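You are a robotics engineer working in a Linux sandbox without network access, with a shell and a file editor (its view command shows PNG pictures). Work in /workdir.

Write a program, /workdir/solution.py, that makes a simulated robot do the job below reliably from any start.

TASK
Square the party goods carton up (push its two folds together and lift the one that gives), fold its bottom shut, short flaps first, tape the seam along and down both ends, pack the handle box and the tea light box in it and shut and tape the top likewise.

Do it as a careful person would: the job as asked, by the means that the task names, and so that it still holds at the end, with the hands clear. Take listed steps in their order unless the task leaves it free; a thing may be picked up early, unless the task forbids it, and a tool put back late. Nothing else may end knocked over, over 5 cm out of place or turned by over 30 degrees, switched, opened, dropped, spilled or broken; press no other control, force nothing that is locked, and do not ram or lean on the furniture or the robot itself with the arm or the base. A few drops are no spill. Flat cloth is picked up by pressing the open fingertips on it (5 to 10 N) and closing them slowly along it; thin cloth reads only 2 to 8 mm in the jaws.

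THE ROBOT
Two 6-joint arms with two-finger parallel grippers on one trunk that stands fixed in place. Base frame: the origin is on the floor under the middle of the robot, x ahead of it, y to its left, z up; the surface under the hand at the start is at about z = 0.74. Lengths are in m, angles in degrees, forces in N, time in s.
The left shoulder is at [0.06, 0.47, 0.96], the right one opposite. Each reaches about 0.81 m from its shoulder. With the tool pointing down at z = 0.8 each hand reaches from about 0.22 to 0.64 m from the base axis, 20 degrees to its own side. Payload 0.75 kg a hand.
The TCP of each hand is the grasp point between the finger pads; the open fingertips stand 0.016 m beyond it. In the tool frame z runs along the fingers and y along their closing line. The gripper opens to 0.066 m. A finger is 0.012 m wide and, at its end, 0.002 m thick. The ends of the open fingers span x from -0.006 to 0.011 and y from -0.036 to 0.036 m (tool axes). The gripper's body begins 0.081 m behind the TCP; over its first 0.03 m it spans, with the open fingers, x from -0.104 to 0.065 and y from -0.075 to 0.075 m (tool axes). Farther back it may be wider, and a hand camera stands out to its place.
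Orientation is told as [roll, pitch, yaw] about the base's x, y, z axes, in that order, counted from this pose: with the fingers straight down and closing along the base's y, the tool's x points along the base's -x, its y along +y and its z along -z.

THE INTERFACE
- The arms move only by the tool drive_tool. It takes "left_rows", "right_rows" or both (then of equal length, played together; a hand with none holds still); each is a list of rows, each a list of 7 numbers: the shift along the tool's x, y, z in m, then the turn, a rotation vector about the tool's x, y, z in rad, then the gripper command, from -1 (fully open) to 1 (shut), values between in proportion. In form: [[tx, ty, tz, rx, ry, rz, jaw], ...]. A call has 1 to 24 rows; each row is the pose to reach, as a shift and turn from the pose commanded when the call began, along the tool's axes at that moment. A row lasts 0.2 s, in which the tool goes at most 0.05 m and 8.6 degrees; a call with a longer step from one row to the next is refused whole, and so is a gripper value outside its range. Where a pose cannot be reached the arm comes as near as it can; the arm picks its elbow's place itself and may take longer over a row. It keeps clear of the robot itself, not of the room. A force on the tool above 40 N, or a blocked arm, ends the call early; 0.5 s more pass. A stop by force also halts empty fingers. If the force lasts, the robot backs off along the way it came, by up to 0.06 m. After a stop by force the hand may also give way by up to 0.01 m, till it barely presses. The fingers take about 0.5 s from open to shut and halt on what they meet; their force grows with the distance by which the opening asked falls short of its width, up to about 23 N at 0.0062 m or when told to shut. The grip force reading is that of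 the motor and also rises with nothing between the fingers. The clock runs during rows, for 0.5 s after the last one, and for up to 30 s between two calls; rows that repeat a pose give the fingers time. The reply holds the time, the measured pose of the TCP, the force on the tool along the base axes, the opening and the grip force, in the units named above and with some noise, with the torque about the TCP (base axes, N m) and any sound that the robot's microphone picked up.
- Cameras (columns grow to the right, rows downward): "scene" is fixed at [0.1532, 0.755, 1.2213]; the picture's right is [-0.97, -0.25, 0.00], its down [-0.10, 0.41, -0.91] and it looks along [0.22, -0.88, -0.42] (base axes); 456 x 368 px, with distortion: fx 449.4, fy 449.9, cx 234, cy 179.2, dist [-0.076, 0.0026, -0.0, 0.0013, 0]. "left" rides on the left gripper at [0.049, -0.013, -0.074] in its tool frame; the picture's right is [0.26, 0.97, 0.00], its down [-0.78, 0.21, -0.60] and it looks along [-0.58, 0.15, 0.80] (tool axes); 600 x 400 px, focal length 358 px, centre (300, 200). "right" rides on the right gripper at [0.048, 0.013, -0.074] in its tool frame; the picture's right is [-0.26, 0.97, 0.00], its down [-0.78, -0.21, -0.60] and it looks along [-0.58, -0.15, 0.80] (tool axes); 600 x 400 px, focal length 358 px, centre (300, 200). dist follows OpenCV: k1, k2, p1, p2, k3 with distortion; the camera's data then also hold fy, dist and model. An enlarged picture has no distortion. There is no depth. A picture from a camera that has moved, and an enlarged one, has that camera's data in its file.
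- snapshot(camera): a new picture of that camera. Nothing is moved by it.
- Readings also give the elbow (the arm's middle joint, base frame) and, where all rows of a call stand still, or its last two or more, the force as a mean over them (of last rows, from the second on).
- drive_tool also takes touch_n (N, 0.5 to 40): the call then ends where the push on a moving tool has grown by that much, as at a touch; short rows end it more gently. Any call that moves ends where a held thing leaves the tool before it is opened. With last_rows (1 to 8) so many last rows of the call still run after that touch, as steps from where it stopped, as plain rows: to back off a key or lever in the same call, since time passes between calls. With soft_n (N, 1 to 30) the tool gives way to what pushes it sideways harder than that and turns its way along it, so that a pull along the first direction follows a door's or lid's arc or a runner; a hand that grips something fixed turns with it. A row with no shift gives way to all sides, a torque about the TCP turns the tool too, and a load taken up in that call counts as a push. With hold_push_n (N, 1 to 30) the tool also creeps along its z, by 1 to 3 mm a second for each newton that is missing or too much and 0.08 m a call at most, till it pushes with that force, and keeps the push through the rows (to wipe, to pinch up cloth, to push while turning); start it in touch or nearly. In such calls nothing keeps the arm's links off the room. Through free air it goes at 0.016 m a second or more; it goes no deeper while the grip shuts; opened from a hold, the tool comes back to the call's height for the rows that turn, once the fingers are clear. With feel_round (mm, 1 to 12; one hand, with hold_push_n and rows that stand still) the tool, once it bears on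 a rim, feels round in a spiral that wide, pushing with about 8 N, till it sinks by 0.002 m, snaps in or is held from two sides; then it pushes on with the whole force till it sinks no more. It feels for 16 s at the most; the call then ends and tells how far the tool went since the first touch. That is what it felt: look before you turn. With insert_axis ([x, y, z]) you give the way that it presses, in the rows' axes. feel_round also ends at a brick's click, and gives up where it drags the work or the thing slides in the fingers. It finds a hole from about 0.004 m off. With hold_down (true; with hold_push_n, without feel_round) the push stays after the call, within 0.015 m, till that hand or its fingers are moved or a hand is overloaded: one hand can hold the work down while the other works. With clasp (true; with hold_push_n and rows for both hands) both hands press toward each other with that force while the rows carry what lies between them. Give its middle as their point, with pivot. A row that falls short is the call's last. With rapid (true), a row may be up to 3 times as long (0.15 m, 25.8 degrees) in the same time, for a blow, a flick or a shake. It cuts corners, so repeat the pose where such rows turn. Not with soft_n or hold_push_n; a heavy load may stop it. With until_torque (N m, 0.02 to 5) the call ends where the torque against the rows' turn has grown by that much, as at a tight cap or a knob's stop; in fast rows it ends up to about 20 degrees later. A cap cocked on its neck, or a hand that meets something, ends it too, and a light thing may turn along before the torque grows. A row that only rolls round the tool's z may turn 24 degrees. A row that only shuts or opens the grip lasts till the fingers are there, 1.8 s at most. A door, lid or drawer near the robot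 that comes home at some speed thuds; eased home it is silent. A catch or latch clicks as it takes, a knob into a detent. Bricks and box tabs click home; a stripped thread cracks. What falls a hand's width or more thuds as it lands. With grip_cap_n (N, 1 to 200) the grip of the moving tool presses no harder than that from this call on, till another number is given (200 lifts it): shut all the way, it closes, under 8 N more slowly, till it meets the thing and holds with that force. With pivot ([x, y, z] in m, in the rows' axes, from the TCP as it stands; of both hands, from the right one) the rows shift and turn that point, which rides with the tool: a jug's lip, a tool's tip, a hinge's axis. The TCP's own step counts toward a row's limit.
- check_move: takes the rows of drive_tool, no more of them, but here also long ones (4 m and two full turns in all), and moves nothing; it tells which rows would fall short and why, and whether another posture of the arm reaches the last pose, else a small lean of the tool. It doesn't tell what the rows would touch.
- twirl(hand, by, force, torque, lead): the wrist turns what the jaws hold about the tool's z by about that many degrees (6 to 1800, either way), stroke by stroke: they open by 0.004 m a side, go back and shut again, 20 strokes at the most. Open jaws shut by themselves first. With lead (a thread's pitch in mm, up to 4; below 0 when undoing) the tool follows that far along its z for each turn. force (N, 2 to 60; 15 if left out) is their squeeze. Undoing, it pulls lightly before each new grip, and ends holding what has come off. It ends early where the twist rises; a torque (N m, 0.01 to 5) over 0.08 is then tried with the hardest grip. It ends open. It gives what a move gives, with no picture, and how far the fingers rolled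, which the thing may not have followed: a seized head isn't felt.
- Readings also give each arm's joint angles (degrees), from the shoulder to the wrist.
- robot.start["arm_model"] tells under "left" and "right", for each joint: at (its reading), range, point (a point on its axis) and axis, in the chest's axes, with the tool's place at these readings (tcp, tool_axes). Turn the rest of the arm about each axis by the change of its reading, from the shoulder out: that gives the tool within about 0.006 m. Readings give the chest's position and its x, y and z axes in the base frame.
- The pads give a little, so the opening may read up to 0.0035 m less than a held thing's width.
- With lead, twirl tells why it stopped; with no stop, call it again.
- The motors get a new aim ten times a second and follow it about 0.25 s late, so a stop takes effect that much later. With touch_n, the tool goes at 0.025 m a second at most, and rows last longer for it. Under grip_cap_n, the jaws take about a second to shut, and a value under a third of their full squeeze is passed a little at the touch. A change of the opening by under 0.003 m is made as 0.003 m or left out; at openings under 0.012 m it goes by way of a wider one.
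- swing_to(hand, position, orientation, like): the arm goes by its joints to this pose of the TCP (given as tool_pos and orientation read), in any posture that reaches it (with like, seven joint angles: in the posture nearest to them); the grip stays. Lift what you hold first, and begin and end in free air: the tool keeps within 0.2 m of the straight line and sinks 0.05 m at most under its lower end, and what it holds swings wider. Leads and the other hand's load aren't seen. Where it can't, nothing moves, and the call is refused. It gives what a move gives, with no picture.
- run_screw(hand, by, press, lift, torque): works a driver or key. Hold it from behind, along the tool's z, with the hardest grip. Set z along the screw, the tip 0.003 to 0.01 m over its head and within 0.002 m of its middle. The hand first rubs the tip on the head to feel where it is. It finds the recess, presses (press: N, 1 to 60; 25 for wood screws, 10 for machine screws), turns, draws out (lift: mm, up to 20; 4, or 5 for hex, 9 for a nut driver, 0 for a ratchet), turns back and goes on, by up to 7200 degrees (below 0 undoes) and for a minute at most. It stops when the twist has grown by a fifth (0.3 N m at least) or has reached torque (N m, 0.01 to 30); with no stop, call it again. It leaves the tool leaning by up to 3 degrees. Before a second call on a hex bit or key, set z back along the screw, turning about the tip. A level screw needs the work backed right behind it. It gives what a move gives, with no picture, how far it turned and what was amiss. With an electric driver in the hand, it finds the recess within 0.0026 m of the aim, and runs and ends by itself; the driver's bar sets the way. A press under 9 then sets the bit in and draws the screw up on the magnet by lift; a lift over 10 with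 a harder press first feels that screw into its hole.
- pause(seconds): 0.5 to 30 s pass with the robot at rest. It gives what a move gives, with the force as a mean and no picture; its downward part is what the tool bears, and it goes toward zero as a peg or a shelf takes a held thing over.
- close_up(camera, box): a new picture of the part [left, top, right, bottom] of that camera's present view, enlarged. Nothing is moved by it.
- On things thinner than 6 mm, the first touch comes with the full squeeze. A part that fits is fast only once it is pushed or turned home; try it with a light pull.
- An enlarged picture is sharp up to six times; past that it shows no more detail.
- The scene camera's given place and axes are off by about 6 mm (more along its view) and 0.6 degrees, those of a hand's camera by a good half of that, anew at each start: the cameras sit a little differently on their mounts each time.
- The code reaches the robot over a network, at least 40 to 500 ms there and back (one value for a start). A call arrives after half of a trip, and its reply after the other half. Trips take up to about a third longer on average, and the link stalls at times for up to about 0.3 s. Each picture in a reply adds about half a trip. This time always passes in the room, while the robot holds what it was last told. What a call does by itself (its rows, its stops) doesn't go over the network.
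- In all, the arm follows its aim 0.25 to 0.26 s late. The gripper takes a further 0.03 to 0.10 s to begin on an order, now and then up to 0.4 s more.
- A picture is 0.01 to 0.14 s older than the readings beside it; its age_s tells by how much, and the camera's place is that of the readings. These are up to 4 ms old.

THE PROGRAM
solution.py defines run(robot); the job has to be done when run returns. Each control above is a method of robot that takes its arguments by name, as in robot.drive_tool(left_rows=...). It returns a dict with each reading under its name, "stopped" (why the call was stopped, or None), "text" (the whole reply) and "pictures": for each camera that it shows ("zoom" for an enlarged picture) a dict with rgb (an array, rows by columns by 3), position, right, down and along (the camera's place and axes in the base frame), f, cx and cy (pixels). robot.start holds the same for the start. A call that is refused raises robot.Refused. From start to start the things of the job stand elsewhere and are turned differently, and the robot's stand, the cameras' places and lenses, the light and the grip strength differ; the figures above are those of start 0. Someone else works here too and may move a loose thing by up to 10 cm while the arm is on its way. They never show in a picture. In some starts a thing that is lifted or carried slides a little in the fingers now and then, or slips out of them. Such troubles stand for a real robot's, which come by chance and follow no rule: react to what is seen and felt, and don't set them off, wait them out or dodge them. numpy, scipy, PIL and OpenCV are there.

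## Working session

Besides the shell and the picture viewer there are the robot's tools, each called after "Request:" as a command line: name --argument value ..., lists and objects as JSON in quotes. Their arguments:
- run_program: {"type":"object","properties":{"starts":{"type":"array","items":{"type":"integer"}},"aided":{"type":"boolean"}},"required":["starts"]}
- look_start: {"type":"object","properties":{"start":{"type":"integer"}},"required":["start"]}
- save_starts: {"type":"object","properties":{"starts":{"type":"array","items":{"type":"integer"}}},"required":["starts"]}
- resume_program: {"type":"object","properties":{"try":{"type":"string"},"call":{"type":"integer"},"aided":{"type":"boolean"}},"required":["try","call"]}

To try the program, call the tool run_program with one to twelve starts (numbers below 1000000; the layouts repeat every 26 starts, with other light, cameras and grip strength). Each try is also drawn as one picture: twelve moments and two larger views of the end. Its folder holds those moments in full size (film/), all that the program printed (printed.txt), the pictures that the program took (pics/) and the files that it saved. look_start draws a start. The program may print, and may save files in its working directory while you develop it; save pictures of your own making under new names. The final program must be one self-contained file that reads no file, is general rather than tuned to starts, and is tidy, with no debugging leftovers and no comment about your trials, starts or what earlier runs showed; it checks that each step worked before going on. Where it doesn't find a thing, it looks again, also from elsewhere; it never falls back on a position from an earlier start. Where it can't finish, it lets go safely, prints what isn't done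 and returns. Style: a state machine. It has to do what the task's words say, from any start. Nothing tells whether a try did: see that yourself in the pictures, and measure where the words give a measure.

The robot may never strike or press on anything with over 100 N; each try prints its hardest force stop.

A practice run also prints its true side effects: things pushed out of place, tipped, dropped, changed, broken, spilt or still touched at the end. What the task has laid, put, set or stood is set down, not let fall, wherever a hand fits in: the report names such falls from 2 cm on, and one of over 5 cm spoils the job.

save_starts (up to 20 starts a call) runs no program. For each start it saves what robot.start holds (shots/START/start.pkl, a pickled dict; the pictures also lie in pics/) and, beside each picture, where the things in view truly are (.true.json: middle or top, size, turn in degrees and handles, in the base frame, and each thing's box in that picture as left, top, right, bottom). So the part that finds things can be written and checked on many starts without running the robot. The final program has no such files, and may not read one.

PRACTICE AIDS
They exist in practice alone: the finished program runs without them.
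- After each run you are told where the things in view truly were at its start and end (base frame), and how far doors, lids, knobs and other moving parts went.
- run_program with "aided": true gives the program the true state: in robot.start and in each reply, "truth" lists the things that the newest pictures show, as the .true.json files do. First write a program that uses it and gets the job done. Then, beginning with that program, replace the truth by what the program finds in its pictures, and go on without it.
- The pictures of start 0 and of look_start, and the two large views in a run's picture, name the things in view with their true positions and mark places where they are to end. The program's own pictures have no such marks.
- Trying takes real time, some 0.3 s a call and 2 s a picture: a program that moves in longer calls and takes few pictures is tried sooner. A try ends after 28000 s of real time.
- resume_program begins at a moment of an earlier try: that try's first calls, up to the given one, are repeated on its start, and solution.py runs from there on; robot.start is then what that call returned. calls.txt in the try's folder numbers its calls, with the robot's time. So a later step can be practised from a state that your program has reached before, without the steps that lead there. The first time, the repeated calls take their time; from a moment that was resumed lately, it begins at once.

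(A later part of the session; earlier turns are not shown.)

Request:
run_program --starts '[164,165,166,168,169,170,171,173,176,178,179,180]'

```text
start 164: the program crashed; ended at 451 s after 239 calls; force stops 0; side effects: none; picture: runs/158_start164/film.png
truly, at the start (base frame, m): party goods carton middle [0.392, -0.237, 0.742], turned -70.0 degrees; handle box middle [0.399, 0.173, 0.759], turned 160.0 degrees; party goods carton inside top [0.341, -0.255, 0.828], turned -70.0 degrees; tea light box middle [0.487, 0.01, 0.758], turned 166.0 degrees; party goods carton front bottom flap middle [0.295, -0.272, 0.742], turned to 0.0 degrees (shut 90.0, open 0.0); party goods carton left bottom flap middle [0.286, -0.238, 0.749], turned to 0.0 degrees (shut 90.0, open 0.0); party goods carton left wall middle [0.38, -0.204, 0.749], turned to 2.0 degrees (shut 90.0, open 0.0); party goods carton back bottom flap middle [0.352, -0.432, 0.752], turned to 0.0 degrees (shut 90.0, open 0.0); party goods carton back wall middle [0.45, -0.397, 0.752], turned to 178.0 degrees (shut 90.0, open 0.0); party goods carton left top flap middle [0.474, -0.17, 0.749], turned to 0.0 degrees (shut 90.0, open 0.0); party goods carton front top flap middle [0.49, -0.201, 0.742], turned to 0.0 degrees (shut 90.0, open 0.0); party goods carton back top flap middle [0.548, -0.361, 0.752], turned to 0.0 degrees (shut 90.0, open 0.0)
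truly, at the end (base frame, m): party goods carton middle [0.331, -0.211, 0.886], turned -15.0 degrees; handle box middle [0.363, 0.214, 0.759], turned 176.0 degrees; tea light box middle [0.541, 0.211, 0.758], turned 176.0 degrees; party goods carton back bottom flap middle [0.377, -0.063, 0.986], turned to 24.6 degrees (shut 90.0, open 0.0); party goods carton front bottom flap middle [0.336, -0.192, 0.985], turned to 27.6 degrees (shut 90.0, open 0.0); party goods carton left bottom flap middle [0.28, -0.109, 0.94], turned to 94.7 degrees (shut 90.0, open 0.0); party goods carton right bottom flap middle [0.433, -0.147, 0.94], turned to 93.7 degrees (shut 90.0, open 0.0); party goods carton back wall middle [0.382, -0.045, 0.886], turned to 92.3 degrees (shut 90.0, open 0.0); party goods carton left wall middle [0.239, -0.096, 0.886], turned to 87.7 degrees (shut 90.0, open 0.0); party goods carton right wall middle [0.474, -0.16, 0.886], turned to 87.7 degrees (shut 90.0, open 0.0); party goods carton back top flap middle [0.382, -0.045, 0.783], turned to 0.0 degrees (shut 90.0, open 0.0); party goods carton left top flap middle [0.239, -0.096, 0.787], turned to 0.0 degrees (shut 90.0, open 0.0); party goods carton right top flap middle [0.474, -0.16, 0.787], turned to -0.0 degrees (shut 90.0, open 0.0)
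truly, parts that move: party goods carton front bottom flap turns from 90 (shut) to 0 (open) degrees: 0 at the start, -1.9 to 58.5 on the way, 27.6 at the end; party goods carton left bottom flap turns from 90 (shut) to 0 (open) degrees: 0 at the start, 0 to 166.7 on the way, 94.7 at the end; party goods carton left wall turns from 90 (shut) to 0 (open) degrees: 2 at the start, 2 to 135 on the way, 87.7 at the end; party goods carton back bottom flap turns from 90 (shut) to 0 (open) degrees: 0 at the start, -1.9 to 52.8 on the way, 24.6 at the end; party goods carton back wall turns from 90 (shut) to 0 (open) degrees: 178 at the start, 45 to 178 on the way, 92.3 at the end; party goods carton left top flap turns from 90 (shut) to 0 (open) degrees: 0 at the start, 0 to 0 on the way, 0 at the end; party goods carton front top flap turns from 90 (shut) to 0 (open) degrees: 0 at the start, -1.8 to 2.5 on the way, 1.5 at the end; party goods carton back top flap turns from 90 (shut) to 0 (open) degrees: 0 at the start, -1.1 to 3.5 on the way, 0 at the end
make_room: the handle box is not seen
Traceback (most recent call last):
  File "solution.py", line 2601, in run
    job.step()
    ~~~~~~~~^^
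  File "solution.py", line 2024, in step
    self.state = getattr(self, state)()
                 ~~~~~~~~~~~~~~~~~~~~^^
  File "solution.py", line 2209, in turn_for_taping
    seen = self.see_standing(CREASED, *[AJAR, SPRUNG] * (bends > 0), *[CLOSED] * bool(self.rips[self.end]))
                                       ~~~~~~~~~~~~~~~^~~~~~~~~~~~~
TypeError: can't multiply sequence by non-int of type 'numpy.bool'

start 165: the program crashed; ended at 432 s after 265 calls; force stops 0; side effects: none; picture: runs/158_start165/film.png
truly, at the start (base frame, m): party goods carton middle [0.272, -0.238, 0.742], turned -80.0 degrees; handle box middle [0.262, 0.004, 0.759], turned 120.0 degrees; party goods carton inside top [0.218, -0.248, 0.828], turned -80.0 degrees; tea light box middle [0.486, 0.065, 0.758], turned -109.0 degrees; party goods carton left wall middle [0.266, -0.204, 0.749], turned to 2.0 degrees (shut 90.0, open 0.0); party goods carton left top flap middle [0.364, -0.187, 0.749], turned to 0.0 degrees (shut 90.0, open 0.0); party goods carton back wall middle [0.3, -0.406, 0.752], turned to 178.0 degrees (shut 90.0, open 0.0); party goods carton back bottom flap middle [0.198, -0.423, 0.752], turned to 0.0 degrees (shut 90.0, open 0.0); party goods carton front top flap middle [0.374, -0.221, 0.742], turned to 0.0 degrees (shut 90.0, open 0.0); party goods carton left bottom flap middle [0.167, -0.22, 0.749], turned to 0.0 degrees (shut 90.0, open 0.0); party goods carton back top flap middle [0.402, -0.389, 0.752], turned to 0.0 degrees (shut 90.0, open 0.0); blue tape gun middle [0.404, -0.639, 0.769], turned 3.0 degrees
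truly, at the end (base frame, m): party goods carton middle [0.337, -0.224, 0.886], turned -13.0 degrees; handle box middle [0.361, 0.212, 0.759], turned -178.0 degrees; party goods carton inside top [0.357, -0.14, 0.941], turned -13.0 degrees; tea light box middle [0.546, 0.214, 0.758], turned 2.0 degrees; party goods carton front bottom flap middle [0.342, -0.204, 0.985], turned to 28.8 degrees (shut 90.0, open 0.0); party goods carton back bottom flap middle [0.381, -0.067, 0.989], turned to 14.8 degrees (shut 90.0, open 0.0); party goods carton left bottom flap middle [0.283, -0.124, 0.942], turned to 91.2 degrees (shut 90.0, open 0.0); party goods carton right bottom flap middle [0.437, -0.157, 0.942], turned to 91.8 degrees (shut 90.0, open 0.0); party goods carton back wall middle [0.384, -0.057, 0.886], turned to 92.3 degrees (shut 90.0, open 0.0); party goods carton left wall middle [0.242, -0.112, 0.886], turned to 87.7 degrees (shut 90.0, open 0.0); party goods carton right wall middle [0.479, -0.168, 0.886], turned to 87.7 degrees (shut 90.0, open 0.0); party goods carton back top flap middle [0.384, -0.056, 0.783], turned to -1.3 degrees (shut 90.0, open 0.0); party goods carton left top flap middle [0.242, -0.112, 0.787], turned to 0.6 degrees (shut 90.0, open 0.0); party goods carton right top flap middle [0.479, -0.169, 0.787], turned to -0.4 degrees (shut 90.0, open 0.0)
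truly, parts that move: party goods carton left wall turns from 90 (shut) to 0 (open) degrees: 2 at the start, 2 to 135 on the way, 87.7 at the end; party goods carton left top flap turns from 90 (shut) to 0 (open) degrees: 0 at the start, -0.4 to 0.7 on the way, 0.6 at the end; party goods carton back wall turns from 90 (shut) to 0 (open) degrees: 178 at the start, 45 to 178 on the way, 92.3 at the end; party goods carton back bottom flap turns from 90 (shut) to 0 (open) degrees: 0 at the start, -5.9 to 32.7 on the way, 14.8 at the end; party goods carton front top flap turns from 90 (shut) to 0 (open) degrees: 0 at the start, -8.1 to 6.8 on the way, 1.4 at the end; party goods carton left bottom flap turns from 90 (shut) to 0 (open) degrees: 0 at the start, -2.2 to 162.8 on the way, 91.2 at the end; party goods carton back top flap turns from 90 (shut) to 0 (open) degrees: 0 at the start, -5.4 to 10.9 on the way, -1.3 at the end; party goods carton front bottom flap turns from 90 (shut) to 0 (open) degrees: 0 at the start, -4.3 to 60.8 on the way, 28.8 at the end
square_up: stopped in row 7 (right hand): the arm was blocked
Traceback (most recent call last):
  File "solution.py", line 2601, in run
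    job.step()
    ~~~~~~~~^^
  File "solution.py", line 2024, in step
    self.state = getattr(self, state)()
                 ~~~~~~~~~~~~~~~~~~~~^^
  File "solution.py", line 2209, in turn_for_taping
    seen = self.see_standing(CREASED, *[AJAR, SPRUNG] * (bends > 0), *[CLOSED] * bool(self.rips[self.end]))
                                       ~~~~~~~~~~~~~~~^~~~~~~~~~~~~
TypeError: can't multiply sequence by non-int of type 'numpy.bool'

start 166: the program crashed; ended at 424 s after 236 calls; force stops 0; side effects: none; picture: runs/158_start166/film.png
truly, at the start (base frame, m): party goods carton middle [0.489, -0.229, 0.742], turned -90.0 degrees; handle box middle [0.34, 0.103, 0.759], turned 109.0 degrees; party goods carton inside top [0.434, -0.229, 0.828], turned -90.0 degrees; tea light box middle [0.475, 0.004, 0.758], turned 88.0 degrees; party goods carton front bottom flap middle [0.385, -0.229, 0.742], turned to 0.0 degrees (shut 90.0, open 0.0); party goods carton back bottom flap middle [0.385, -0.399, 0.752], turned to 0.0 degrees (shut 90.0, open 0.0); party goods carton left bottom flap middle [0.389, -0.194, 0.749], turned to 0.0 degrees (shut 90.0, open 0.0); party goods carton right bottom flap middle [0.389, -0.434, 0.745], turned to -0.0 degrees (shut 90.0, open 0.0); party goods carton back wall middle [0.489, -0.399, 0.752], turned to 178.0 degrees (shut 90.0, open 0.0); party goods carton left wall middle [0.489, -0.194, 0.749], turned to 2.0 degrees (shut 90.0, open 0.0); party goods carton left top flap middle [0.589, -0.194, 0.749], turned to 0.0 degrees (shut 90.0, open 0.0); party goods carton front top flap middle [0.593, -0.229, 0.742], turned to 0.0 degrees (shut 90.0, open 0.0); party goods carton back top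 flap middle [0.592, -0.399, 0.752], turned to 0.0 degrees (shut 90.0, open 0.0)
truly, at the end (base frame, m): party goods carton middle [0.34, -0.214, 0.886], turned -17.0 degrees; handle box middle [0.358, 0.209, 0.759], turned 175.0 degrees; party goods carton inside top [0.365, -0.13, 0.941], turned -17.0 degrees; tea light box middle [0.537, 0.208, 0.758], turned 175.0 degrees; party goods carton back bottom flap middle [0.39, -0.069, 0.985], turned to 29.0 degrees (shut 90.0, open 0.0); party goods carton front bottom flap middle [0.345, -0.195, 0.986], turned to 26.9 degrees (shut 90.0, open 0.0); party goods carton left bottom flap middle [0.292, -0.11, 0.941], turned to 92.7 degrees (shut 90.0, open 0.0); party goods carton right bottom flap middle [0.444, -0.152, 0.942], turned to 91.5 degrees (shut 90.0, open 0.0); party goods carton back wall middle [0.396, -0.049, 0.886], turned to 92.3 degrees (shut 90.0, open 0.0); party goods carton left wall middle [0.251, -0.097, 0.886], turned to 87.7 degrees (shut 90.0, open 0.0); party goods carton right wall middle [0.485, -0.166, 0.886], turned to 87.7 degrees (shut 90.0, open 0.0); party goods carton back top flap middle [0.395, -0.05, 0.783], turned to 1.0 degrees (shut 90.0, open 0.0); party goods carton left top flap middle [0.251, -0.097, 0.787], turned to 0.0 degrees (shut 90.0, open 0.0); party goods carton right top flap middle [0.485, -0.166, 0.787], turned to -0.0 degrees (shut 90.0, open 0.0)
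truly, parts that move: party goods carton front bottom flap turns from 90 (shut) to 0 (open) degrees: 0 at the start, -3.3 to 57.6 on the way, 26.9 at the end; party goods carton back bottom flap turns from 90 (shut) to 0 (open) degrees: 0 at the start, -2.5 to 61.4 on the way, 29 at the end; party goods carton left bottom flap turns from 90 (shut) to 0 (open) degrees: 0 at the start, 0 to 164.3 on the way, 92.7 at the end; party goods carton right bottom flap turns from 90 (shut) to 0 (open) degrees: -0 at the start, -0.2 to 163.8 on the way, 91.5 at the end; party goods carton back wall turns from 90 (shut) to 0 (open) degrees: 178 at the start, 45 to 178 on the way, 92.3 at the end; party goods carton left wall turns from 90 (shut) to 0 (open) degrees: 2 at the start, 2 to 135 on the way, 87.7 at the end; party goods carton left top flap turns from 90 (shut) to 0 (open) degrees: 0 at the start, 0 to 0 on the way, 0 at the end; party goods carton front top flap turns from 90 (shut) to 0 (open) degrees: 0 at the start, -0.6 to 2.1 on the way, 0.5 at the end
make_room: the handle box is not seen
Traceback (most recent call last):
  File "solution.py", line 2601, in run
    job.step()
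    ~~~~~~~~^^
  File "solution.py", line 2024, in step
    self.state = getattr(self, state)()
                 ~~~~~~~~~~~~~~~~~~~~^^
  File "solution.py", line 2209, in turn_for_taping
    seen = self.see_standing(CREASED, *[AJAR, SPRUNG] * (bends > 0), *[CLOSED] * bool(self.rips[self.end]))
                                       ~~~~~~~~~~~~~~~^~~~~~~~~~~~~
TypeError: can't multiply sequence by non-int of type 'numpy.bool'

start 168: the program crashed; ended at 308 s after 196 calls; force stops 0; side effects: none; picture: runs/158_start168/film.png
truly, at the start (base frame, m): party goods carton middle [0.38, -0.13, 0.742], turned -90.0 degrees; handle box middle [0.262, 0.162, 0.759], turned 89.0 degrees; party goods carton inside top [0.325, -0.13, 0.828], turned -90.0 degrees; tea light box middle [0.448, 0.176, 0.758], turned -83.0 degrees; party goods carton back wall middle [0.38, -0.3, 0.752], turned to 178.0 degrees (shut 90.0, open 0.0); party goods carton back bottom flap middle [0.276, -0.3, 0.752], turned to 0.0 degrees (shut 90.0, open 0.0); party goods carton left wall middle [0.38, -0.095, 0.749], turned to 2.0 degrees (shut 90.0, open 0.0); party goods carton front bottom flap middle [0.276, -0.13, 0.742], turned to 0.0 degrees (shut 90.0, open 0.0); party goods carton left bottom flap middle [0.28, -0.095, 0.749], turned to 0.0 degrees (shut 90.0, open 0.0); party goods carton back top flap middle [0.484, -0.3, 0.752], turned to 0.0 degrees (shut 90.0, open 0.0); party goods carton front top flap middle [0.484, -0.13, 0.742], turned to 0.0 degrees (shut 90.0, open 0.0); party goods carton left top flap middle [0.48, -0.095, 0.749], turned to 0.0 degrees (shut 90.0, open 0.0)
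truly, at the end (base frame, m): party goods carton middle [0.341, -0.228, 0.886], turned -16.0 degrees; handle box middle [0.583, 0.214, 0.759], turned 179.0 degrees; party goods carton inside top [0.365, -0.145, 0.941], turned -16.0 degrees; tea light box middle [0.364, 0.212, 0.758], turned -3.0 degrees; party goods carton back bottom flap middle [0.392, -0.075, 0.988], turned to 16.8 degrees (shut 90.0, open 0.0); party goods carton front bottom flap middle [0.347, -0.206, 0.984], turned to 31.2 degrees (shut 90.0, open 0.0); party goods carton left bottom flap middle [0.292, -0.125, 0.942], turned to 92.2 degrees (shut 90.0, open 0.0); party goods carton right bottom flap middle [0.444, -0.166, 0.944], turned to 88.6 degrees (shut 90.0, open 0.0); party goods carton back wall middle [0.396, -0.063, 0.886], turned to 92.3 degrees (shut 90.0, open 0.0); party goods carton left wall middle [0.251, -0.111, 0.886], turned to 87.7 degrees (shut 90.0, open 0.0); party goods carton right wall middle [0.485, -0.18, 0.886], turned to 87.7 degrees (shut 90.0, open 0.0); party goods carton back top flap middle [0.396, -0.062, 0.783], turned to -0.9 degrees (shut 90.0, open 0.0); party goods carton left top flap middle [0.251, -0.111, 0.787], turned to 0.0 degrees (shut 90.0, open 0.0); party goods carton right top flap middle [0.485, -0.18, 0.787], turned to -0.0 degrees (shut 90.0, open 0.0)
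truly, parts that move: party goods carton back wall turns from 90 (shut) to 0 (open) degrees: 178 at the start, 52.1 to 178 on the way, 92.3 at the end; party goods carton back bottom flap turns from 90 (shut) to 0 (open) degrees: 0 at the start, -11.1 to 37.5 on the way, 16.8 at the end; party goods carton left wall turns from 90 (shut) to 0 (open) degrees: 2 at the start, 2 to 127.9 on the way, 87.7 at the end; party goods carton front bottom flap turns from 90 (shut) to 0 (open) degrees: 0 at the start, -10.8 to 66 on the way, 31.2 at the end; party goods carton left bottom flap turns from 90 (shut) to 0 (open) degrees: 0 at the start, 0 to 164.4 on the way, 92.2 at the end; party goods carton back top flap turns from 90 (shut) to 0 (open) degrees: 0 at the start, -10.5 to 7.5 on the way, -0.9 at the end; party goods carton front top flap turns from 90 (shut) to 0 (open) degrees: 0 at the start, -2.4 to 9.5 on the way, 1.6 at the end; party goods carton left top flap turns from 90 (shut) to 0 (open) degrees: 0 at the start, 0 to 0 on the way, 0 at the end
Traceback (most recent call last):
  File "solution.py", line 2601, in run
    job.step()
    ~~~~~~~~^^
  File "solution.py", line 2024, in step
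    self.state = getattr(self, state)()
                 ~~~~~~~~~~~~~~~~~~~~^^
  File "solution.py", line 2209, in turn_for_taping
    seen = self.see_standing(CREASED, *[AJAR, SPRUNG] * (bends > 0), *[CLOSED] * bool(self.rips[self.end]))
                                       ~~~~~~~~~~~~~~~^~~~~~~~~~~~~
TypeError: can't multiply sequence by non-int of type 'numpy.bool'

start 169: the program ran to its end; ended at 291 s after 204 calls; force stops 1, the hardest at 40 N; side effects: none; picture: runs/158_start169/film.png
truly, at the start (base frame, m): party goods carton middle [0.43, -0.03, 0.742], turned -90.0 degrees; handle box middle [0.366, 0.178, 0.759], turned 103.0 degrees; party goods carton inside top [0.375, -0.03, 0.828], turned -90.0 degrees; tea light box middle [0.586, 0.275, 0.758], turned 90.0 degrees; party goods carton front bottom flap middle [0.326, -0.03, 0.742], turned to 0.0 degrees (shut 90.0, open 0.0); party goods carton left bottom flap middle [0.33, 0.005, 0.749], turned to 0.0 degrees (shut 90.0, open 0.0); party goods carton back bottom flap middle [0.326, -0.2, 0.752], turned to 0.0 degrees (shut 90.0, open 0.0); cord end middle [0.291, 0.673, 0.746], turned 0.0 degrees; party goods carton left wall middle [0.43, 0.005, 0.749], turned to 2.0 degrees (shut 90.0, open 0.0); cord end middle [0.337, 0.673, 0.746], turned 180.0 degrees; party goods carton back wall middle [0.43, -0.2, 0.752], turned to 178.0 degrees (shut 90.0, open 0.0); small bucket middle [0.51, 0.744, 0.794], turned -102.0 degrees; party goods carton left top flap middle [0.53, 0.005, 0.749], turned to 0.0 degrees (shut 90.0, open 0.0); party goods carton front top flap middle [0.534, -0.03, 0.742], turned to 0.0 degrees (shut 90.0, open 0.0); party goods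 carton back top flap middle [0.534, -0.2, 0.752], turned to 0.0 degrees (shut 90.0, open 0.0); small bucket middle [0.525, 0.912, 0.794], turned -76.0 degrees
truly, at the end (base frame, m): party goods carton middle [0.456, -0.072, 0.886], turned -98.0 degrees; handle box middle [0.363, 0.323, 0.759], turned 174.0 degrees; party goods carton inside top [0.542, -0.083, 0.941], turned -98.0 degrees; tea light box middle [0.547, 0.326, 0.758], turned 175.0 degrees; party goods carton right bottom flap middle [0.523, -0.216, 0.986], turned to 0.3 degrees (shut 90.0, open 0.0); party goods carton left bottom flap middle [0.553, 0.014, 0.985], turned to 16.4 degrees (shut 90.0, open 0.0); party goods carton front bottom flap middle [0.456, -0.072, 0.99], turned to -0.1 degrees (shut 90.0, open 0.0); party goods carton right wall middle [0.523, -0.216, 0.886], turned to 81.8 degrees (shut 90.0, open 0.0); party goods carton left wall middle [0.556, 0.026, 0.886], turned to 81.8 degrees (shut 90.0, open 0.0); party goods carton back bottom flap middle [0.624, -0.119, 0.99], turned to -1.3 degrees (shut 90.0, open 0.0); blue tape gun middle [0.454, -0.501, 0.769], turned 10.0 degrees
truly, parts that move: party goods carton front bottom flap turns from 90 (shut) to 0 (open) degrees: 0 at the start, -0.1 to 0.9 on the way, -0.1 at the end; party goods carton left bottom flap turns from 90 (shut) to 0 (open) degrees: 0 at the start, -0.1 to 36.8 on the way, 16.4 at the end; party goods carton back bottom flap turns from 90 (shut) to 0 (open) degrees: 0 at the start, -9 to 0.1 on the way, -1.3 at the end; party goods carton left wall turns from 90 (shut) to 0 (open) degrees: 2 at the start, 2 to 130.5 on the way, 81.8 at the end; party goods carton back wall turns from 90 (shut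) to 0 (open) degrees: 178 at the start, 49.5 to 178 on the way, 98.2 at the end; party goods carton left top flap turns from 90 (shut) to 0 (open) degrees: 0 at the start, 0 to 3.8 on the way, 1.4 at the end; party goods carton front top flap turns from 90 (shut) to 0 (open) degrees: 0 at the start, 0 to 9.3 on the way, 1.1 at the end; party goods carton back top flap turns from 90 (shut) to 0 (open) degrees: 0 at the start, 0 to 1.8 on the way, 1.8 at the end
stand_up: stopped in row 3 (left hand): the force on the tool passed its limit at 40 N (the readings are from after the stop)
break_short_flaps: the left hand cannot reach [0.563 0.025 1.08 ]
break_short_flaps: the left hand cannot reach [0.562 0.026 1.08 ]
break_short_flaps: the left hand cannot reach [0.564 0.026 1.08 ]
break_short_flaps: the left hand cannot reach [0.563 0.026 1.08 ]
break_short_flaps: the left hand cannot reach [0.563 0.026 1.08 ]
break_short_flaps: the left hand cannot reach [0.563 0.026 1.08 ]
break_short_flaps: the left hand cannot reach [0.563 0.026 1.08 ]
break_short_flaps: the left hand cannot reach [0.563 0.026 1.08 ]
break_short_flaps: the left hand cannot reach [0.564 0.025 1.08 ]
break_short_flaps: the left hand cannot reach [0.564 0.026 1.08 ]
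break_short_flaps: the left hand cannot reach [0.564 0.026 1.08 ]
break_short_flaps: the left hand cannot reach [0.563 0.025 1.08 ]
END bottom recover ['fold the bottom shut', 'tape the bottom', 'pack the handle box', 'pack the tea light box', 'fold the top shut', 'tape the top', 'put the tape gun back']

start 170: the program crashed; ended at 341 s after 213 calls; force stops 0; side effects: none; picture: runs/158_start170/film.png
truly, at the start (base frame, m): party goods carton middle [0.442, -0.072, 0.742], turned -72.0 degrees; handle box middle [0.407, 0.299, 0.759], turned 96.0 degrees; party goods carton inside top [0.39, -0.089, 0.828], turned -72.0 degrees; tea light box middle [0.561, 0.269, 0.758], turned 33.0 degrees; party goods carton left bottom flap middle [0.336, -0.07, 0.749], turned to 0.0 degrees (shut 90.0, open 0.0); party goods carton front bottom flap middle [0.343, -0.104, 0.742], turned to 0.0 degrees (shut 90.0, open 0.0); party goods carton left wall middle [0.431, -0.039, 0.749], turned to 2.0 degrees (shut 90.0, open 0.0); party goods carton back bottom flap middle [0.396, -0.266, 0.752], turned to 0.0 degrees (shut 90.0, open 0.0); party goods carton left top flap middle [0.526, -0.008, 0.749], turned to 0.0 degrees (shut 90.0, open 0.0); party goods carton front top flap middle [0.541, -0.04, 0.742], turned to 0.0 degrees (shut 90.0, open 0.0); party goods carton back wall middle [0.495, -0.234, 0.752], turned to 178.0 degrees (shut 90.0, open 0.0); party goods carton back top flap middle [0.594, -0.201, 0.752], turned to -0.0 degrees (shut 90.0, open 0.0); carton leaflet middle [0.752, -0.024, 0.873], turned -93.0 degrees
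truly, at the end (base frame, m): party goods carton middle [0.352, -0.21, 0.886], turned -13.0 degrees; handle box middle [0.366, 0.297, 0.759], turned -176.0 degrees; party goods carton inside top [0.371, -0.126, 0.941], turned -13.0 degrees; tea light box middle [0.546, 0.296, 0.758], turned 3.0 degrees; party goods carton back bottom flap middle [0.392, -0.06, 0.986], turned to 25.2 degrees (shut 90.0, open 0.0); party goods carton front bottom flap middle [0.356, -0.19, 0.985], turned to 28.1 degrees (shut 90.0, open 0.0); party goods carton left bottom flap middle [0.297, -0.111, 0.941], turned to 92.8 degrees (shut 90.0, open 0.0); party goods carton right bottom flap middle [0.451, -0.142, 0.942], turned to 91.8 degrees (shut 90.0, open 0.0); party goods carton back wall middle [0.396, -0.042, 0.886], turned to 92.3 degrees (shut 90.0, open 0.0); party goods carton left wall middle [0.255, -0.1, 0.886], turned to 87.7 degrees (shut 90.0, open 0.0); party goods carton right wall middle [0.493, -0.153, 0.886], turned to 87.7 degrees (shut 90.0, open 0.0); party goods carton back top flap middle [0.396, -0.043, 0.783], turned to 0.6 degrees (shut 90.0, open 0.0); party goods carton left top flap middle [0.255, -0.1, 0.787], turned to 0.0 degrees (shut 90.0, open 0.0); party goods carton front top flap middle [0.352, -0.209, 0.783], turned to 1.2 degrees (shut 90.0, open 0.0); party goods carton right top flap middle [0.493, -0.153, 0.787], turned to 0.5 degrees (shut 90.0, open 0.0)
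truly, parts that move: party goods carton left bottom flap turns from 90 (shut) to 0 (open) degrees: 0 at the start, -1.1 to 165.2 on the way, 92.8 at the end; party goods carton front bottom flap turns from 90 (shut) to 0 (open) degrees: 0 at the start, -4 to 59.8 on the way, 28.1 at the end; party goods carton left wall turns from 90 (shut) to 0 (open) degrees: 2 at the start, 2 to 133.9 on the way, 87.7 at the end; party goods carton back bottom flap turns from 90 (shut) to 0 (open) degrees: 0 at the start, -3.8 to 55 on the way, 25.2 at the end; party goods carton left top flap turns from 90 (shut) to 0 (open) degrees: 0 at the start, 0 to 0 on the way, 0 at the end; party goods carton front top flap turns from 90 (shut) to 0 (open) degrees: 0 at the start, -1.8 to 5 on the way, 1.2 at the end; party goods carton back wall turns from 90 (shut) to 0 (open) degrees: 178 at the start, 46.1 to 178 on the way, 92.3 at the end; party goods carton back top flap turns from 90 (shut) to 0 (open) degrees: -0 at the start, -3.6 to 5.8 on the way, 0.6 at the end
Traceback (most recent call last):
  File "solution.py", line 2601, in run
    job.step()
    ~~~~~~~~^^
  File "solution.py", line 2024, in step
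    self.state = getattr(self, state)()
                 ~~~~~~~~~~~~~~~~~~~~^^
  File "solution.py", line 2209, in turn_for_taping
    seen = self.see_standing(CREASED, *[AJAR, SPRUNG] * (bends > 0), *[CLOSED] * bool(self.rips[self.end]))
                                       ~~~~~~~~~~~~~~~^~~~~~~~~~~~~
TypeError: can't multiply sequence by non-int of type 'numpy.bool'

start 171: the program crashed; ended at 360 s after 223 calls; force stops 0; side effects: none; picture: runs/158_start171/film.png
truly, at the start (base frame, m): handle box middle [0.294, 0.181, 0.759], turned 98.0 degrees; party goods carton inside top [0.244, -0.121, 0.828], turned -70.0 degrees; tea light box middle [0.427, 0.163, 0.758], turned -115.0 degrees; party goods carton back wall middle [0.353, -0.262, 0.752], turned to 178.0 degrees (shut 90.0, open 0.0); party goods carton back top flap middle [0.451, -0.226, 0.752], turned to 0.0 degrees (shut 90.0, open 0.0); party goods carton back bottom flap middle [0.256, -0.297, 0.752], turned to 0.0 degrees (shut 90.0, open 0.0); party goods carton front top flap middle [0.393, -0.067, 0.742], turned to 0.0 degrees (shut 90.0, open 0.0); party goods carton left top flap middle [0.377, -0.035, 0.749], turned to 0.0 degrees (shut 90.0, open 0.0); party goods carton left wall middle [0.283, -0.069, 0.749], turned to 2.0 degrees (shut 90.0, open 0.0); party goods carton front bottom flap middle [0.198, -0.138, 0.742], turned to 0.0 degrees (shut 90.0, open 0.0); party goods carton left bottom flap middle [0.189, -0.104, 0.749], turned to 0.0 degrees (shut 90.0, open 0.0); carton leaflet middle [0.683, -0.224, 0.873], turned -87.0 degrees; blue tape gun middle [0.351, -0.547, 0.769], turned 4.0 degrees; cord end middle [0.237, 0.523, 0.746],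 turned 180.0 degrees
truly, at the end (base frame, m): party goods carton middle [0.352, -0.206, 0.886], turned -12.0 degrees; handle box middle [0.556, 0.278, 0.759], turned -174.0 degrees; party goods carton inside top [0.37, -0.122, 0.941], turned -12.0 degrees; tea light box middle [0.365, 0.278, 0.758], turned -173.0 degrees; party goods carton front bottom flap middle [0.356, -0.188, 0.986], turned to 25.0 degrees (shut 90.0, open 0.0); party goods carton back bottom flap middle [0.391, -0.058, 0.985], turned to 27.6 degrees (shut 90.0, open 0.0); party goods carton left bottom flap middle [0.296, -0.107, 0.943], turned to 90.8 degrees (shut 90.0, open 0.0); party goods carton right bottom flap middle [0.451, -0.137, 0.943], turned to 90.7 degrees (shut 90.0, open 0.0); party goods carton back wall middle [0.395, -0.038, 0.886], turned to 92.3 degrees (shut 90.0, open 0.0); party goods carton left wall middle [0.255, -0.096, 0.886], turned to 87.7 degrees (shut 90.0, open 0.0); party goods carton right wall middle [0.493, -0.148, 0.886], turned to 87.7 degrees (shut 90.0, open 0.0); party goods carton front top flap middle [0.352, -0.206, 0.783], turned to 0.4 degrees (shut 90.0, open 0.0); party goods carton back top flap middle [0.395, -0.039, 0.783], turned to 1.3 degrees (shut 90.0, open 0.0); party goods carton left top flap middle [0.255, -0.096, 0.787], turned to 0.2 degrees (shut 90.0, open 0.0); party goods carton right top flap middle [0.493, -0.148, 0.787], turned to 0.0 degrees (shut 90.0, open 0.0); carton leaflet middle [0.683, -0.224, 0.873], turned -87.0 degrees
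truly, parts that move: party goods carton back wall turns from 90 (shut) to 0 (open) degrees: 178 at the start, 46.6 to 178 on the way, 92.3 at the end; party goods carton back top flap turns from 90 (shut) to 0 (open) degrees: 0 at the start, -0.9 to 4.6 on the way, 1.3 at the end; party goods carton back bottom flap turns from 90 (shut) to 0 (open) degrees: 0 at the start, -5.2 to 58.2 on the way, 27.6 at the end; party goods carton front top flap turns from 90 (shut) to 0 (open) degrees: 0 at the start, -1.1 to 2.7 on the way, 0.4 at the end; party goods carton left top flap turns from 90 (shut) to 0 (open) degrees: 0 at the start, 0 to 0.3 on the way, 0.2 at the end; party goods carton left wall turns from 90 (shut) to 0 (open) degrees: 2 at the start, 2 to 133.4 on the way, 87.7 at the end; party goods carton front bottom flap turns from 90 (shut) to 0 (open) degrees: 0 at the start, -3.6 to 53.9 on the way, 25 at the end; party goods carton left bottom flap turns from 90 (shut) to 0 (open) degrees: 0 at the start, -1.9 to 162.3 on the way, 90.8 at the end
Traceback (most recent call last):
  File "solution.py", line 2601, in run
    job.step()
    ~~~~~~~~^^
  File "solution.py", line 2024, in step
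    self.state = getattr(self, state)()
                 ~~~~~~~~~~~~~~~~~~~~^^
  File "solution.py", line 2209, in turn_for_taping
    seen = self.see_standing(CREASED, *[AJAR, SPRUNG] * (bends > 0), *[CLOSED] * bool(self.rips[self.end]))
                                       ~~~~~~~~~~~~~~~^~~~~~~~~~~~~
TypeError: can't multiply sequence by non-int of type 'numpy.bool'

start 173: the program crashed; ended at 346 s after 206 calls; force stops 0; side effects: none; picture: runs/158_start173/film.png
truly, at the start (base frame, m): handle box middle [0.32, 0.164, 0.759], turned 39.0 degrees; party goods carton inside top [0.35, -0.057, 0.828], turned -80.0 degrees; tea light box middle [0.522, 0.239, 0.758], turned -4.0 degrees; cord end middle [0.287, 0.673, 0.746], turned 180.0 degrees; small bucket middle [0.46, 0.744, 0.794], turned -102.0 degrees; party goods carton back bottom flap middle [0.33, -0.233, 0.752], turned to 0.0 degrees (shut 90.0, open 0.0); party goods carton front bottom flap middle [0.302, -0.065, 0.742], turned to 0.0 degrees (shut 90.0, open 0.0); party goods carton left bottom flap middle [0.3, -0.03, 0.749], turned to 0.0 degrees (shut 90.0, open 0.0); party goods carton back wall middle [0.433, -0.215, 0.752], turned to 178.0 degrees (shut 90.0, open 0.0); small bucket middle [0.475, 0.912, 0.794], turned -76.0 degrees; party goods carton left wall middle [0.398, -0.013, 0.749], turned to 2.0 degrees (shut 90.0, open 0.0); party goods carton back top flap middle [0.535, -0.198, 0.752], turned to 0.0 degrees (shut 90.0, open 0.0); party goods carton front top flap middle [0.507, -0.031, 0.742], turned to 0.0 degrees (shut 90.0, open 0.0); party goods carton left top flap middle [0.497, 0.003, 0.749], turned to 0.0 degrees (shut 90.0,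 open 0.0); small bucket middle [0.465, 1.08, 0.794], turned -86.0 degrees; blue tape gun middle [0.404, -0.501, 0.769], turned 10.0 degrees
truly, at the end (base frame, m): party goods carton middle [0.341, -0.203, 0.886], turned -15.0 degrees; handle box middle [0.342, 0.328, 0.759], turned 1.0 degrees; party goods carton inside top [0.363, -0.119, 0.941], turned -15.0 degrees; tea light box middle [0.548, 0.327, 0.758], turned 0.0 degrees; party goods carton back bottom flap middle [0.387, -0.055, 0.986], turned to 25.1 degrees (shut 90.0, open 0.0); party goods carton front bottom flap middle [0.346, -0.185, 0.986], turned to 25.6 degrees (shut 90.0, open 0.0); party goods carton left bottom flap middle [0.29, -0.101, 0.942], turned to 92.0 degrees (shut 90.0, open 0.0); party goods carton right bottom flap middle [0.443, -0.139, 0.942], turned to 91.5 degrees (shut 90.0, open 0.0); party goods carton back wall middle [0.392, -0.037, 0.886], turned to 92.3 degrees (shut 90.0, open 0.0); party goods carton left wall middle [0.248, -0.088, 0.886], turned to 87.7 degrees (shut 90.0, open 0.0); party goods carton right wall middle [0.484, -0.151, 0.886], turned to 87.7 degrees (shut 90.0, open 0.0); party goods carton back top flap middle [0.391, -0.038, 0.783], turned to 1.3 degrees (shut 90.0, open 0.0); party goods carton front top flap middle [0.341, -0.202, 0.783], turned to 0.7 degrees (shut 90.0, open 0.0); party goods carton left top flap middle [0.248, -0.088, 0.787], turned to 0.0 degrees (shut 90.0, open 0.0); party goods carton right top flap middle [0.484, -0.151, 0.787], turned to -0.0 degrees (shut 90.0, open 0.0)
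truly, parts that move: party goods carton back bottom flap turns from 90 (shut) to 0 (open) degrees: 0 at the start, -3.3 to 55 on the way, 25.1 at the end; party goods carton front bottom flap turns from 90 (shut) to 0 (open) degrees: 0 at the start, -3.7 to 55.3 on the way, 25.6 at the end; party goods carton left bottom flap turns from 90 (shut) to 0 (open) degrees: 0 at the start, -0.1 to 163.6 on the way, 92 at the end; party goods carton back wall turns from 90 (shut) to 0 (open) degrees: 178 at the start, 45 to 178 on the way, 92.3 at the end; party goods carton left wall turns from 90 (shut) to 0 (open) degrees: 2 at the start, 2 to 135 on the way, 87.7 at the end; party goods carton back top flap turns from 90 (shut) to 0 (open) degrees: 0 at the start, -1 to 5.6 on the way, 1.3 at the end; party goods carton front top flap turns from 90 (shut) to 0 (open) degrees: 0 at the start, -1.8 to 2.8 on the way, 0.7 at the end; party goods carton left top flap turns from 90 (shut) to 0 (open) degrees: 0 at the start, 0 to 0 on the way, 0 at the end
Traceback (most recent call last):
  File "solution.py", line 2601, in run
    job.step()
    ~~~~~~~~^^
  File "solution.py", line 2024, in step
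    self.state = getattr(self, state)()
                 ~~~~~~~~~~~~~~~~~~~~^^
  File "solution.py", line 2209, in turn_for_taping
    seen = self.see_standing(CREASED, *[AJAR, SPRUNG] * (bends > 0), *[CLOSED] * bool(self.rips[self.end]))
                                       ~~~~~~~~~~~~~~~^~~~~~~~~~~~~
TypeError: can't multiply sequence by non-int of type 'numpy.bool'

start 176: the program crashed; ended at 327 s after 204 calls; force stops 0; side effects: none; picture: runs/158_start176/film.png
truly, at the start (base frame, m): party goods carton middle [0.338, -0.141, 0.742], turned -79.0 degrees; handle box middle [0.323, 0.063, 0.759], turned 166.0 degrees; party goods carton inside top [0.284, -0.151, 0.828], turned -79.0 degrees; tea light box middle [0.448, 0.263, 0.758], turned 95.0 degrees; party goods carton left wall middle [0.331, -0.106, 0.749], turned to 2.0 degrees (shut 90.0, open 0.0); party goods carton left top flap middle [0.429, -0.087, 0.749], turned to 0.0 degrees (shut 90.0, open 0.0); party goods carton left bottom flap middle [0.233, -0.125, 0.749], turned to 0.0 degrees (shut 90.0, open 0.0); party goods carton front top flap middle [0.44, -0.121, 0.742], turned to 0.0 degrees (shut 90.0, open 0.0); party goods carton back wall middle [0.369, -0.308, 0.752], turned to 178.0 degrees (shut 90.0, open 0.0); party goods carton back bottom flap middle [0.267, -0.327, 0.752], turned to 0.0 degrees (shut 90.0, open 0.0); party goods carton back top flap middle [0.471, -0.288, 0.752], turned to 0.0 degrees (shut 90.0, open 0.0); party goods carton front bottom flap middle [0.235, -0.16, 0.742], turned to 0.0 degrees (shut 90.0, open 0.0); blue tape gun middle [0.365, -0.52, 0.769], turned 5.0 degrees; carton leaflet middle [0.693, -0.095,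 0.873], turned -92.0 degrees
truly, at the end (base frame, m): party goods carton middle [0.344, -0.21, 0.886], turned -13.0 degrees; handle box middle [0.578, 0.303, 0.759], turned -179.0 degrees; party goods carton inside top [0.364, -0.126, 0.941], turned -13.0 degrees; tea light box middle [0.363, 0.302, 0.758], turned -179.0 degrees; party goods carton back bottom flap middle [0.385, -0.063, 0.985], turned to 29.0 degrees (shut 90.0, open 0.0); party goods carton front bottom flap middle [0.349, -0.192, 0.986], turned to 25.5 degrees (shut 90.0, open 0.0); party goods carton left bottom flap middle [0.29, -0.11, 0.941], turned to 92.3 degrees (shut 90.0, open 0.0); party goods carton right bottom flap middle [0.444, -0.143, 0.942], turned to 91.0 degrees (shut 90.0, open 0.0); party goods carton back wall middle [0.39, -0.043, 0.886], turned to 92.3 degrees (shut 90.0, open 0.0); party goods carton left wall middle [0.248, -0.099, 0.886], turned to 87.7 degrees (shut 90.0, open 0.0); party goods carton right wall middle [0.486, -0.154, 0.886], turned to 87.7 degrees (shut 90.0, open 0.0); party goods carton back top flap middle [0.39, -0.043, 0.783], turned to 0.8 degrees (shut 90.0, open 0.0); party goods carton front top flap middle [0.344, -0.21, 0.783], turned to 0.2 degrees (shut 90.0, open 0.0); party goods carton left top flap middle [0.248, -0.099, 0.787], turned to 0.0 degrees (shut 90.0, open 0.0); party goods carton right top flap middle [0.486, -0.154, 0.787], turned to -0.0 degrees (shut 90.0, open 0.0); carton leaflet middle [0.693, -0.095, 0.873], turned -92.0 degrees
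truly, parts that move: party goods carton left wall turns from 90 (shut) to 0 (open) degrees: 2 at the start, 2 to 131 on the way, 87.7 at the end; party goods carton left top flap turns from 90 (shut) to 0 (open) degrees: 0 at the start, 0 to 0 on the way, 0 at the end; party goods carton left bottom flap turns from 90 (shut) to 0 (open) degrees: 0 at the start, -0.8 to 165.2 on the way, 92.3 at the end; party goods carton front top flap turns from 90 (shut) to 0 (open) degrees: 0 at the start, -3 to 2.3 on the way, 0.2 at the end; party goods carton back wall turns from 90 (shut) to 0 (open) degrees: 178 at the start, 49 to 178 on the way, 92.3 at the end; party goods carton back bottom flap turns from 90 (shut) to 0 (open) degrees: 0 at the start, -4.3 to 61.4 on the way, 29 at the end; party goods carton back top flap turns from 90 (shut) to 0 (open) degrees: 0 at the start, -1.3 to 5.2 on the way, 0.8 at the end; party goods carton front bottom flap turns from 90 (shut) to 0 (open) degrees: 0 at the start, -2.6 to 55.6 on the way, 25.5 at the end
Traceback (most recent call last):
  File "solution.py", line 2601, in run
    job.step()
    ~~~~~~~~^^
  File "solution.py", line 2024, in step
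    self.state = getattr(self, state)()
                 ~~~~~~~~~~~~~~~~~~~~^^
  File "solution.py", line 2209, in turn_for_taping
    seen = self.see_standing(CREASED, *[AJAR, SPRUNG] * (bends > 0), *[CLOSED] * bool(self.rips[self.end]))
                                       ~~~~~~~~~~~~~~~^~~~~~~~~~~~~
TypeError: can't multiply sequence by non-int of type 'numpy.bool'

start 178: the program crashed; ended at 462 s after 264 calls; force stops 0; side effects: none; picture: runs/158_start178/film.png
truly, at the start (base frame, m): party goods carton middle [0.386, -0.298, 0.742], turned -93.0 degrees; handle box middle [0.278, 0.023, 0.759], turned -6.0 degrees; party goods carton inside top [0.332, -0.295, 0.828], turned -93.0 degrees; tea light box middle [0.404, -0.06, 0.758], turned 87.0 degrees; party goods carton back wall middle [0.379, -0.467, 0.752], turned to 178.0 degrees (shut 90.0, open 0.0); party goods carton back bottom flap middle [0.275, -0.463, 0.752], turned to 0.0 degrees (shut 90.0, open 0.0); party goods carton front bottom flap middle [0.283, -0.293, 0.742], turned to 0.0 degrees (shut 90.0, open 0.0); party goods carton left wall middle [0.388, -0.262, 0.749], turned to 2.0 degrees (shut 90.0, open 0.0); party goods carton left bottom flap middle [0.288, -0.258, 0.749], turned to 0.0 degrees (shut 90.0, open 0.0); party goods carton back top flap middle [0.482, -0.472, 0.752], turned to 0.0 degrees (shut 90.0, open 0.0); party goods carton front top flap middle [0.49, -0.302, 0.742], turned to 0.0 degrees (shut 90.0, open 0.0); party goods carton left top flap middle [0.488, -0.267, 0.749], turned to 0.0 degrees (shut 90.0, open 0.0); carton leaflet middle [0.692, -0.314, 0.873], turned -90.0 degrees; blue tape gun middle [0.444, -0.684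, 0.769], turned 20.0 degrees
truly, at the end (base frame, m): party goods carton middle [0.335, -0.207, 0.886], turned -16.0 degrees; handle box middle [0.362, 0.212, 0.759], turned 3.0 degrees; party goods carton inside top [0.359, -0.124, 0.941], turned -16.0 degrees; tea light box middle [0.546, 0.215, 0.758], turned -177.0 degrees; party goods carton front bottom flap middle [0.34, -0.189, 0.986], turned to 25.1 degrees (shut 90.0, open 0.0); party goods carton back bottom flap middle [0.384, -0.062, 0.985], turned to 29.1 degrees (shut 90.0, open 0.0); party goods carton left bottom flap middle [0.286, -0.104, 0.942], turned to 91.2 degrees (shut 90.0, open 0.0); party goods carton right bottom flap middle [0.438, -0.145, 0.942], turned to 91.0 degrees (shut 90.0, open 0.0); party goods carton back wall middle [0.39, -0.042, 0.886], turned to 92.3 degrees (shut 90.0, open 0.0); party goods carton left wall middle [0.245, -0.091, 0.886], turned to 87.7 degrees (shut 90.0, open 0.0); party goods carton right wall middle [0.479, -0.158, 0.886], turned to 87.7 degrees (shut 90.0, open 0.0); party goods carton back top flap middle [0.389, -0.043, 0.783], turned to 1.4 degrees (shut 90.0, open 0.0); party goods carton left top flap middle [0.245, -0.091, 0.787], turned to 0.0 degrees (shut 90.0, open 0.0); party goods carton right top flap middle [0.479, -0.159, 0.787], turned to -0.0 degrees (shut 90.0, open 0.0)
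truly, parts that move: party goods carton back wall turns from 90 (shut) to 0 (open) degrees: 178 at the start, 48.5 to 178 on the way, 92.3 at the end; party goods carton back bottom flap turns from 90 (shut) to 0 (open) degrees: 0 at the start, -4.9 to 59.7 on the way, 29.1 at the end; party goods carton front bottom flap turns from 90 (shut) to 0 (open) degrees: 0 at the start, -6.9 to 54.1 on the way, 25.1 at the end; party goods carton left wall turns from 90 (shut) to 0 (open) degrees: 2 at the start, 2 to 131.5 on the way, 87.7 at the end; party goods carton left bottom flap turns from 90 (shut) to 0 (open) degrees: 0 at the start, -0.6 to 161.6 on the way, 91.2 at the end; party goods carton back top flap turns from 90 (shut) to 0 (open) degrees: 0 at the start, -1.1 to 7.3 on the way, 1.4 at the end; party goods carton front top flap turns from 90 (shut) to 0 (open) degrees: 0 at the start, -3.6 to 3.3 on the way, 0.6 at the end; party goods carton left top flap turns from 90 (shut) to 0 (open) degrees: 0 at the start, 0 to 0 on the way, 0 at the end
Traceback (most recent call last):
  File "solution.py", line 2601, in run
    job.step()
    ~~~~~~~~^^
  File "solution.py", line 2024, in step
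    self.state = getattr(self, state)()
                 ~~~~~~~~~~~~~~~~~~~~^^
  File "solution.py", line 2209, in turn_for_taping
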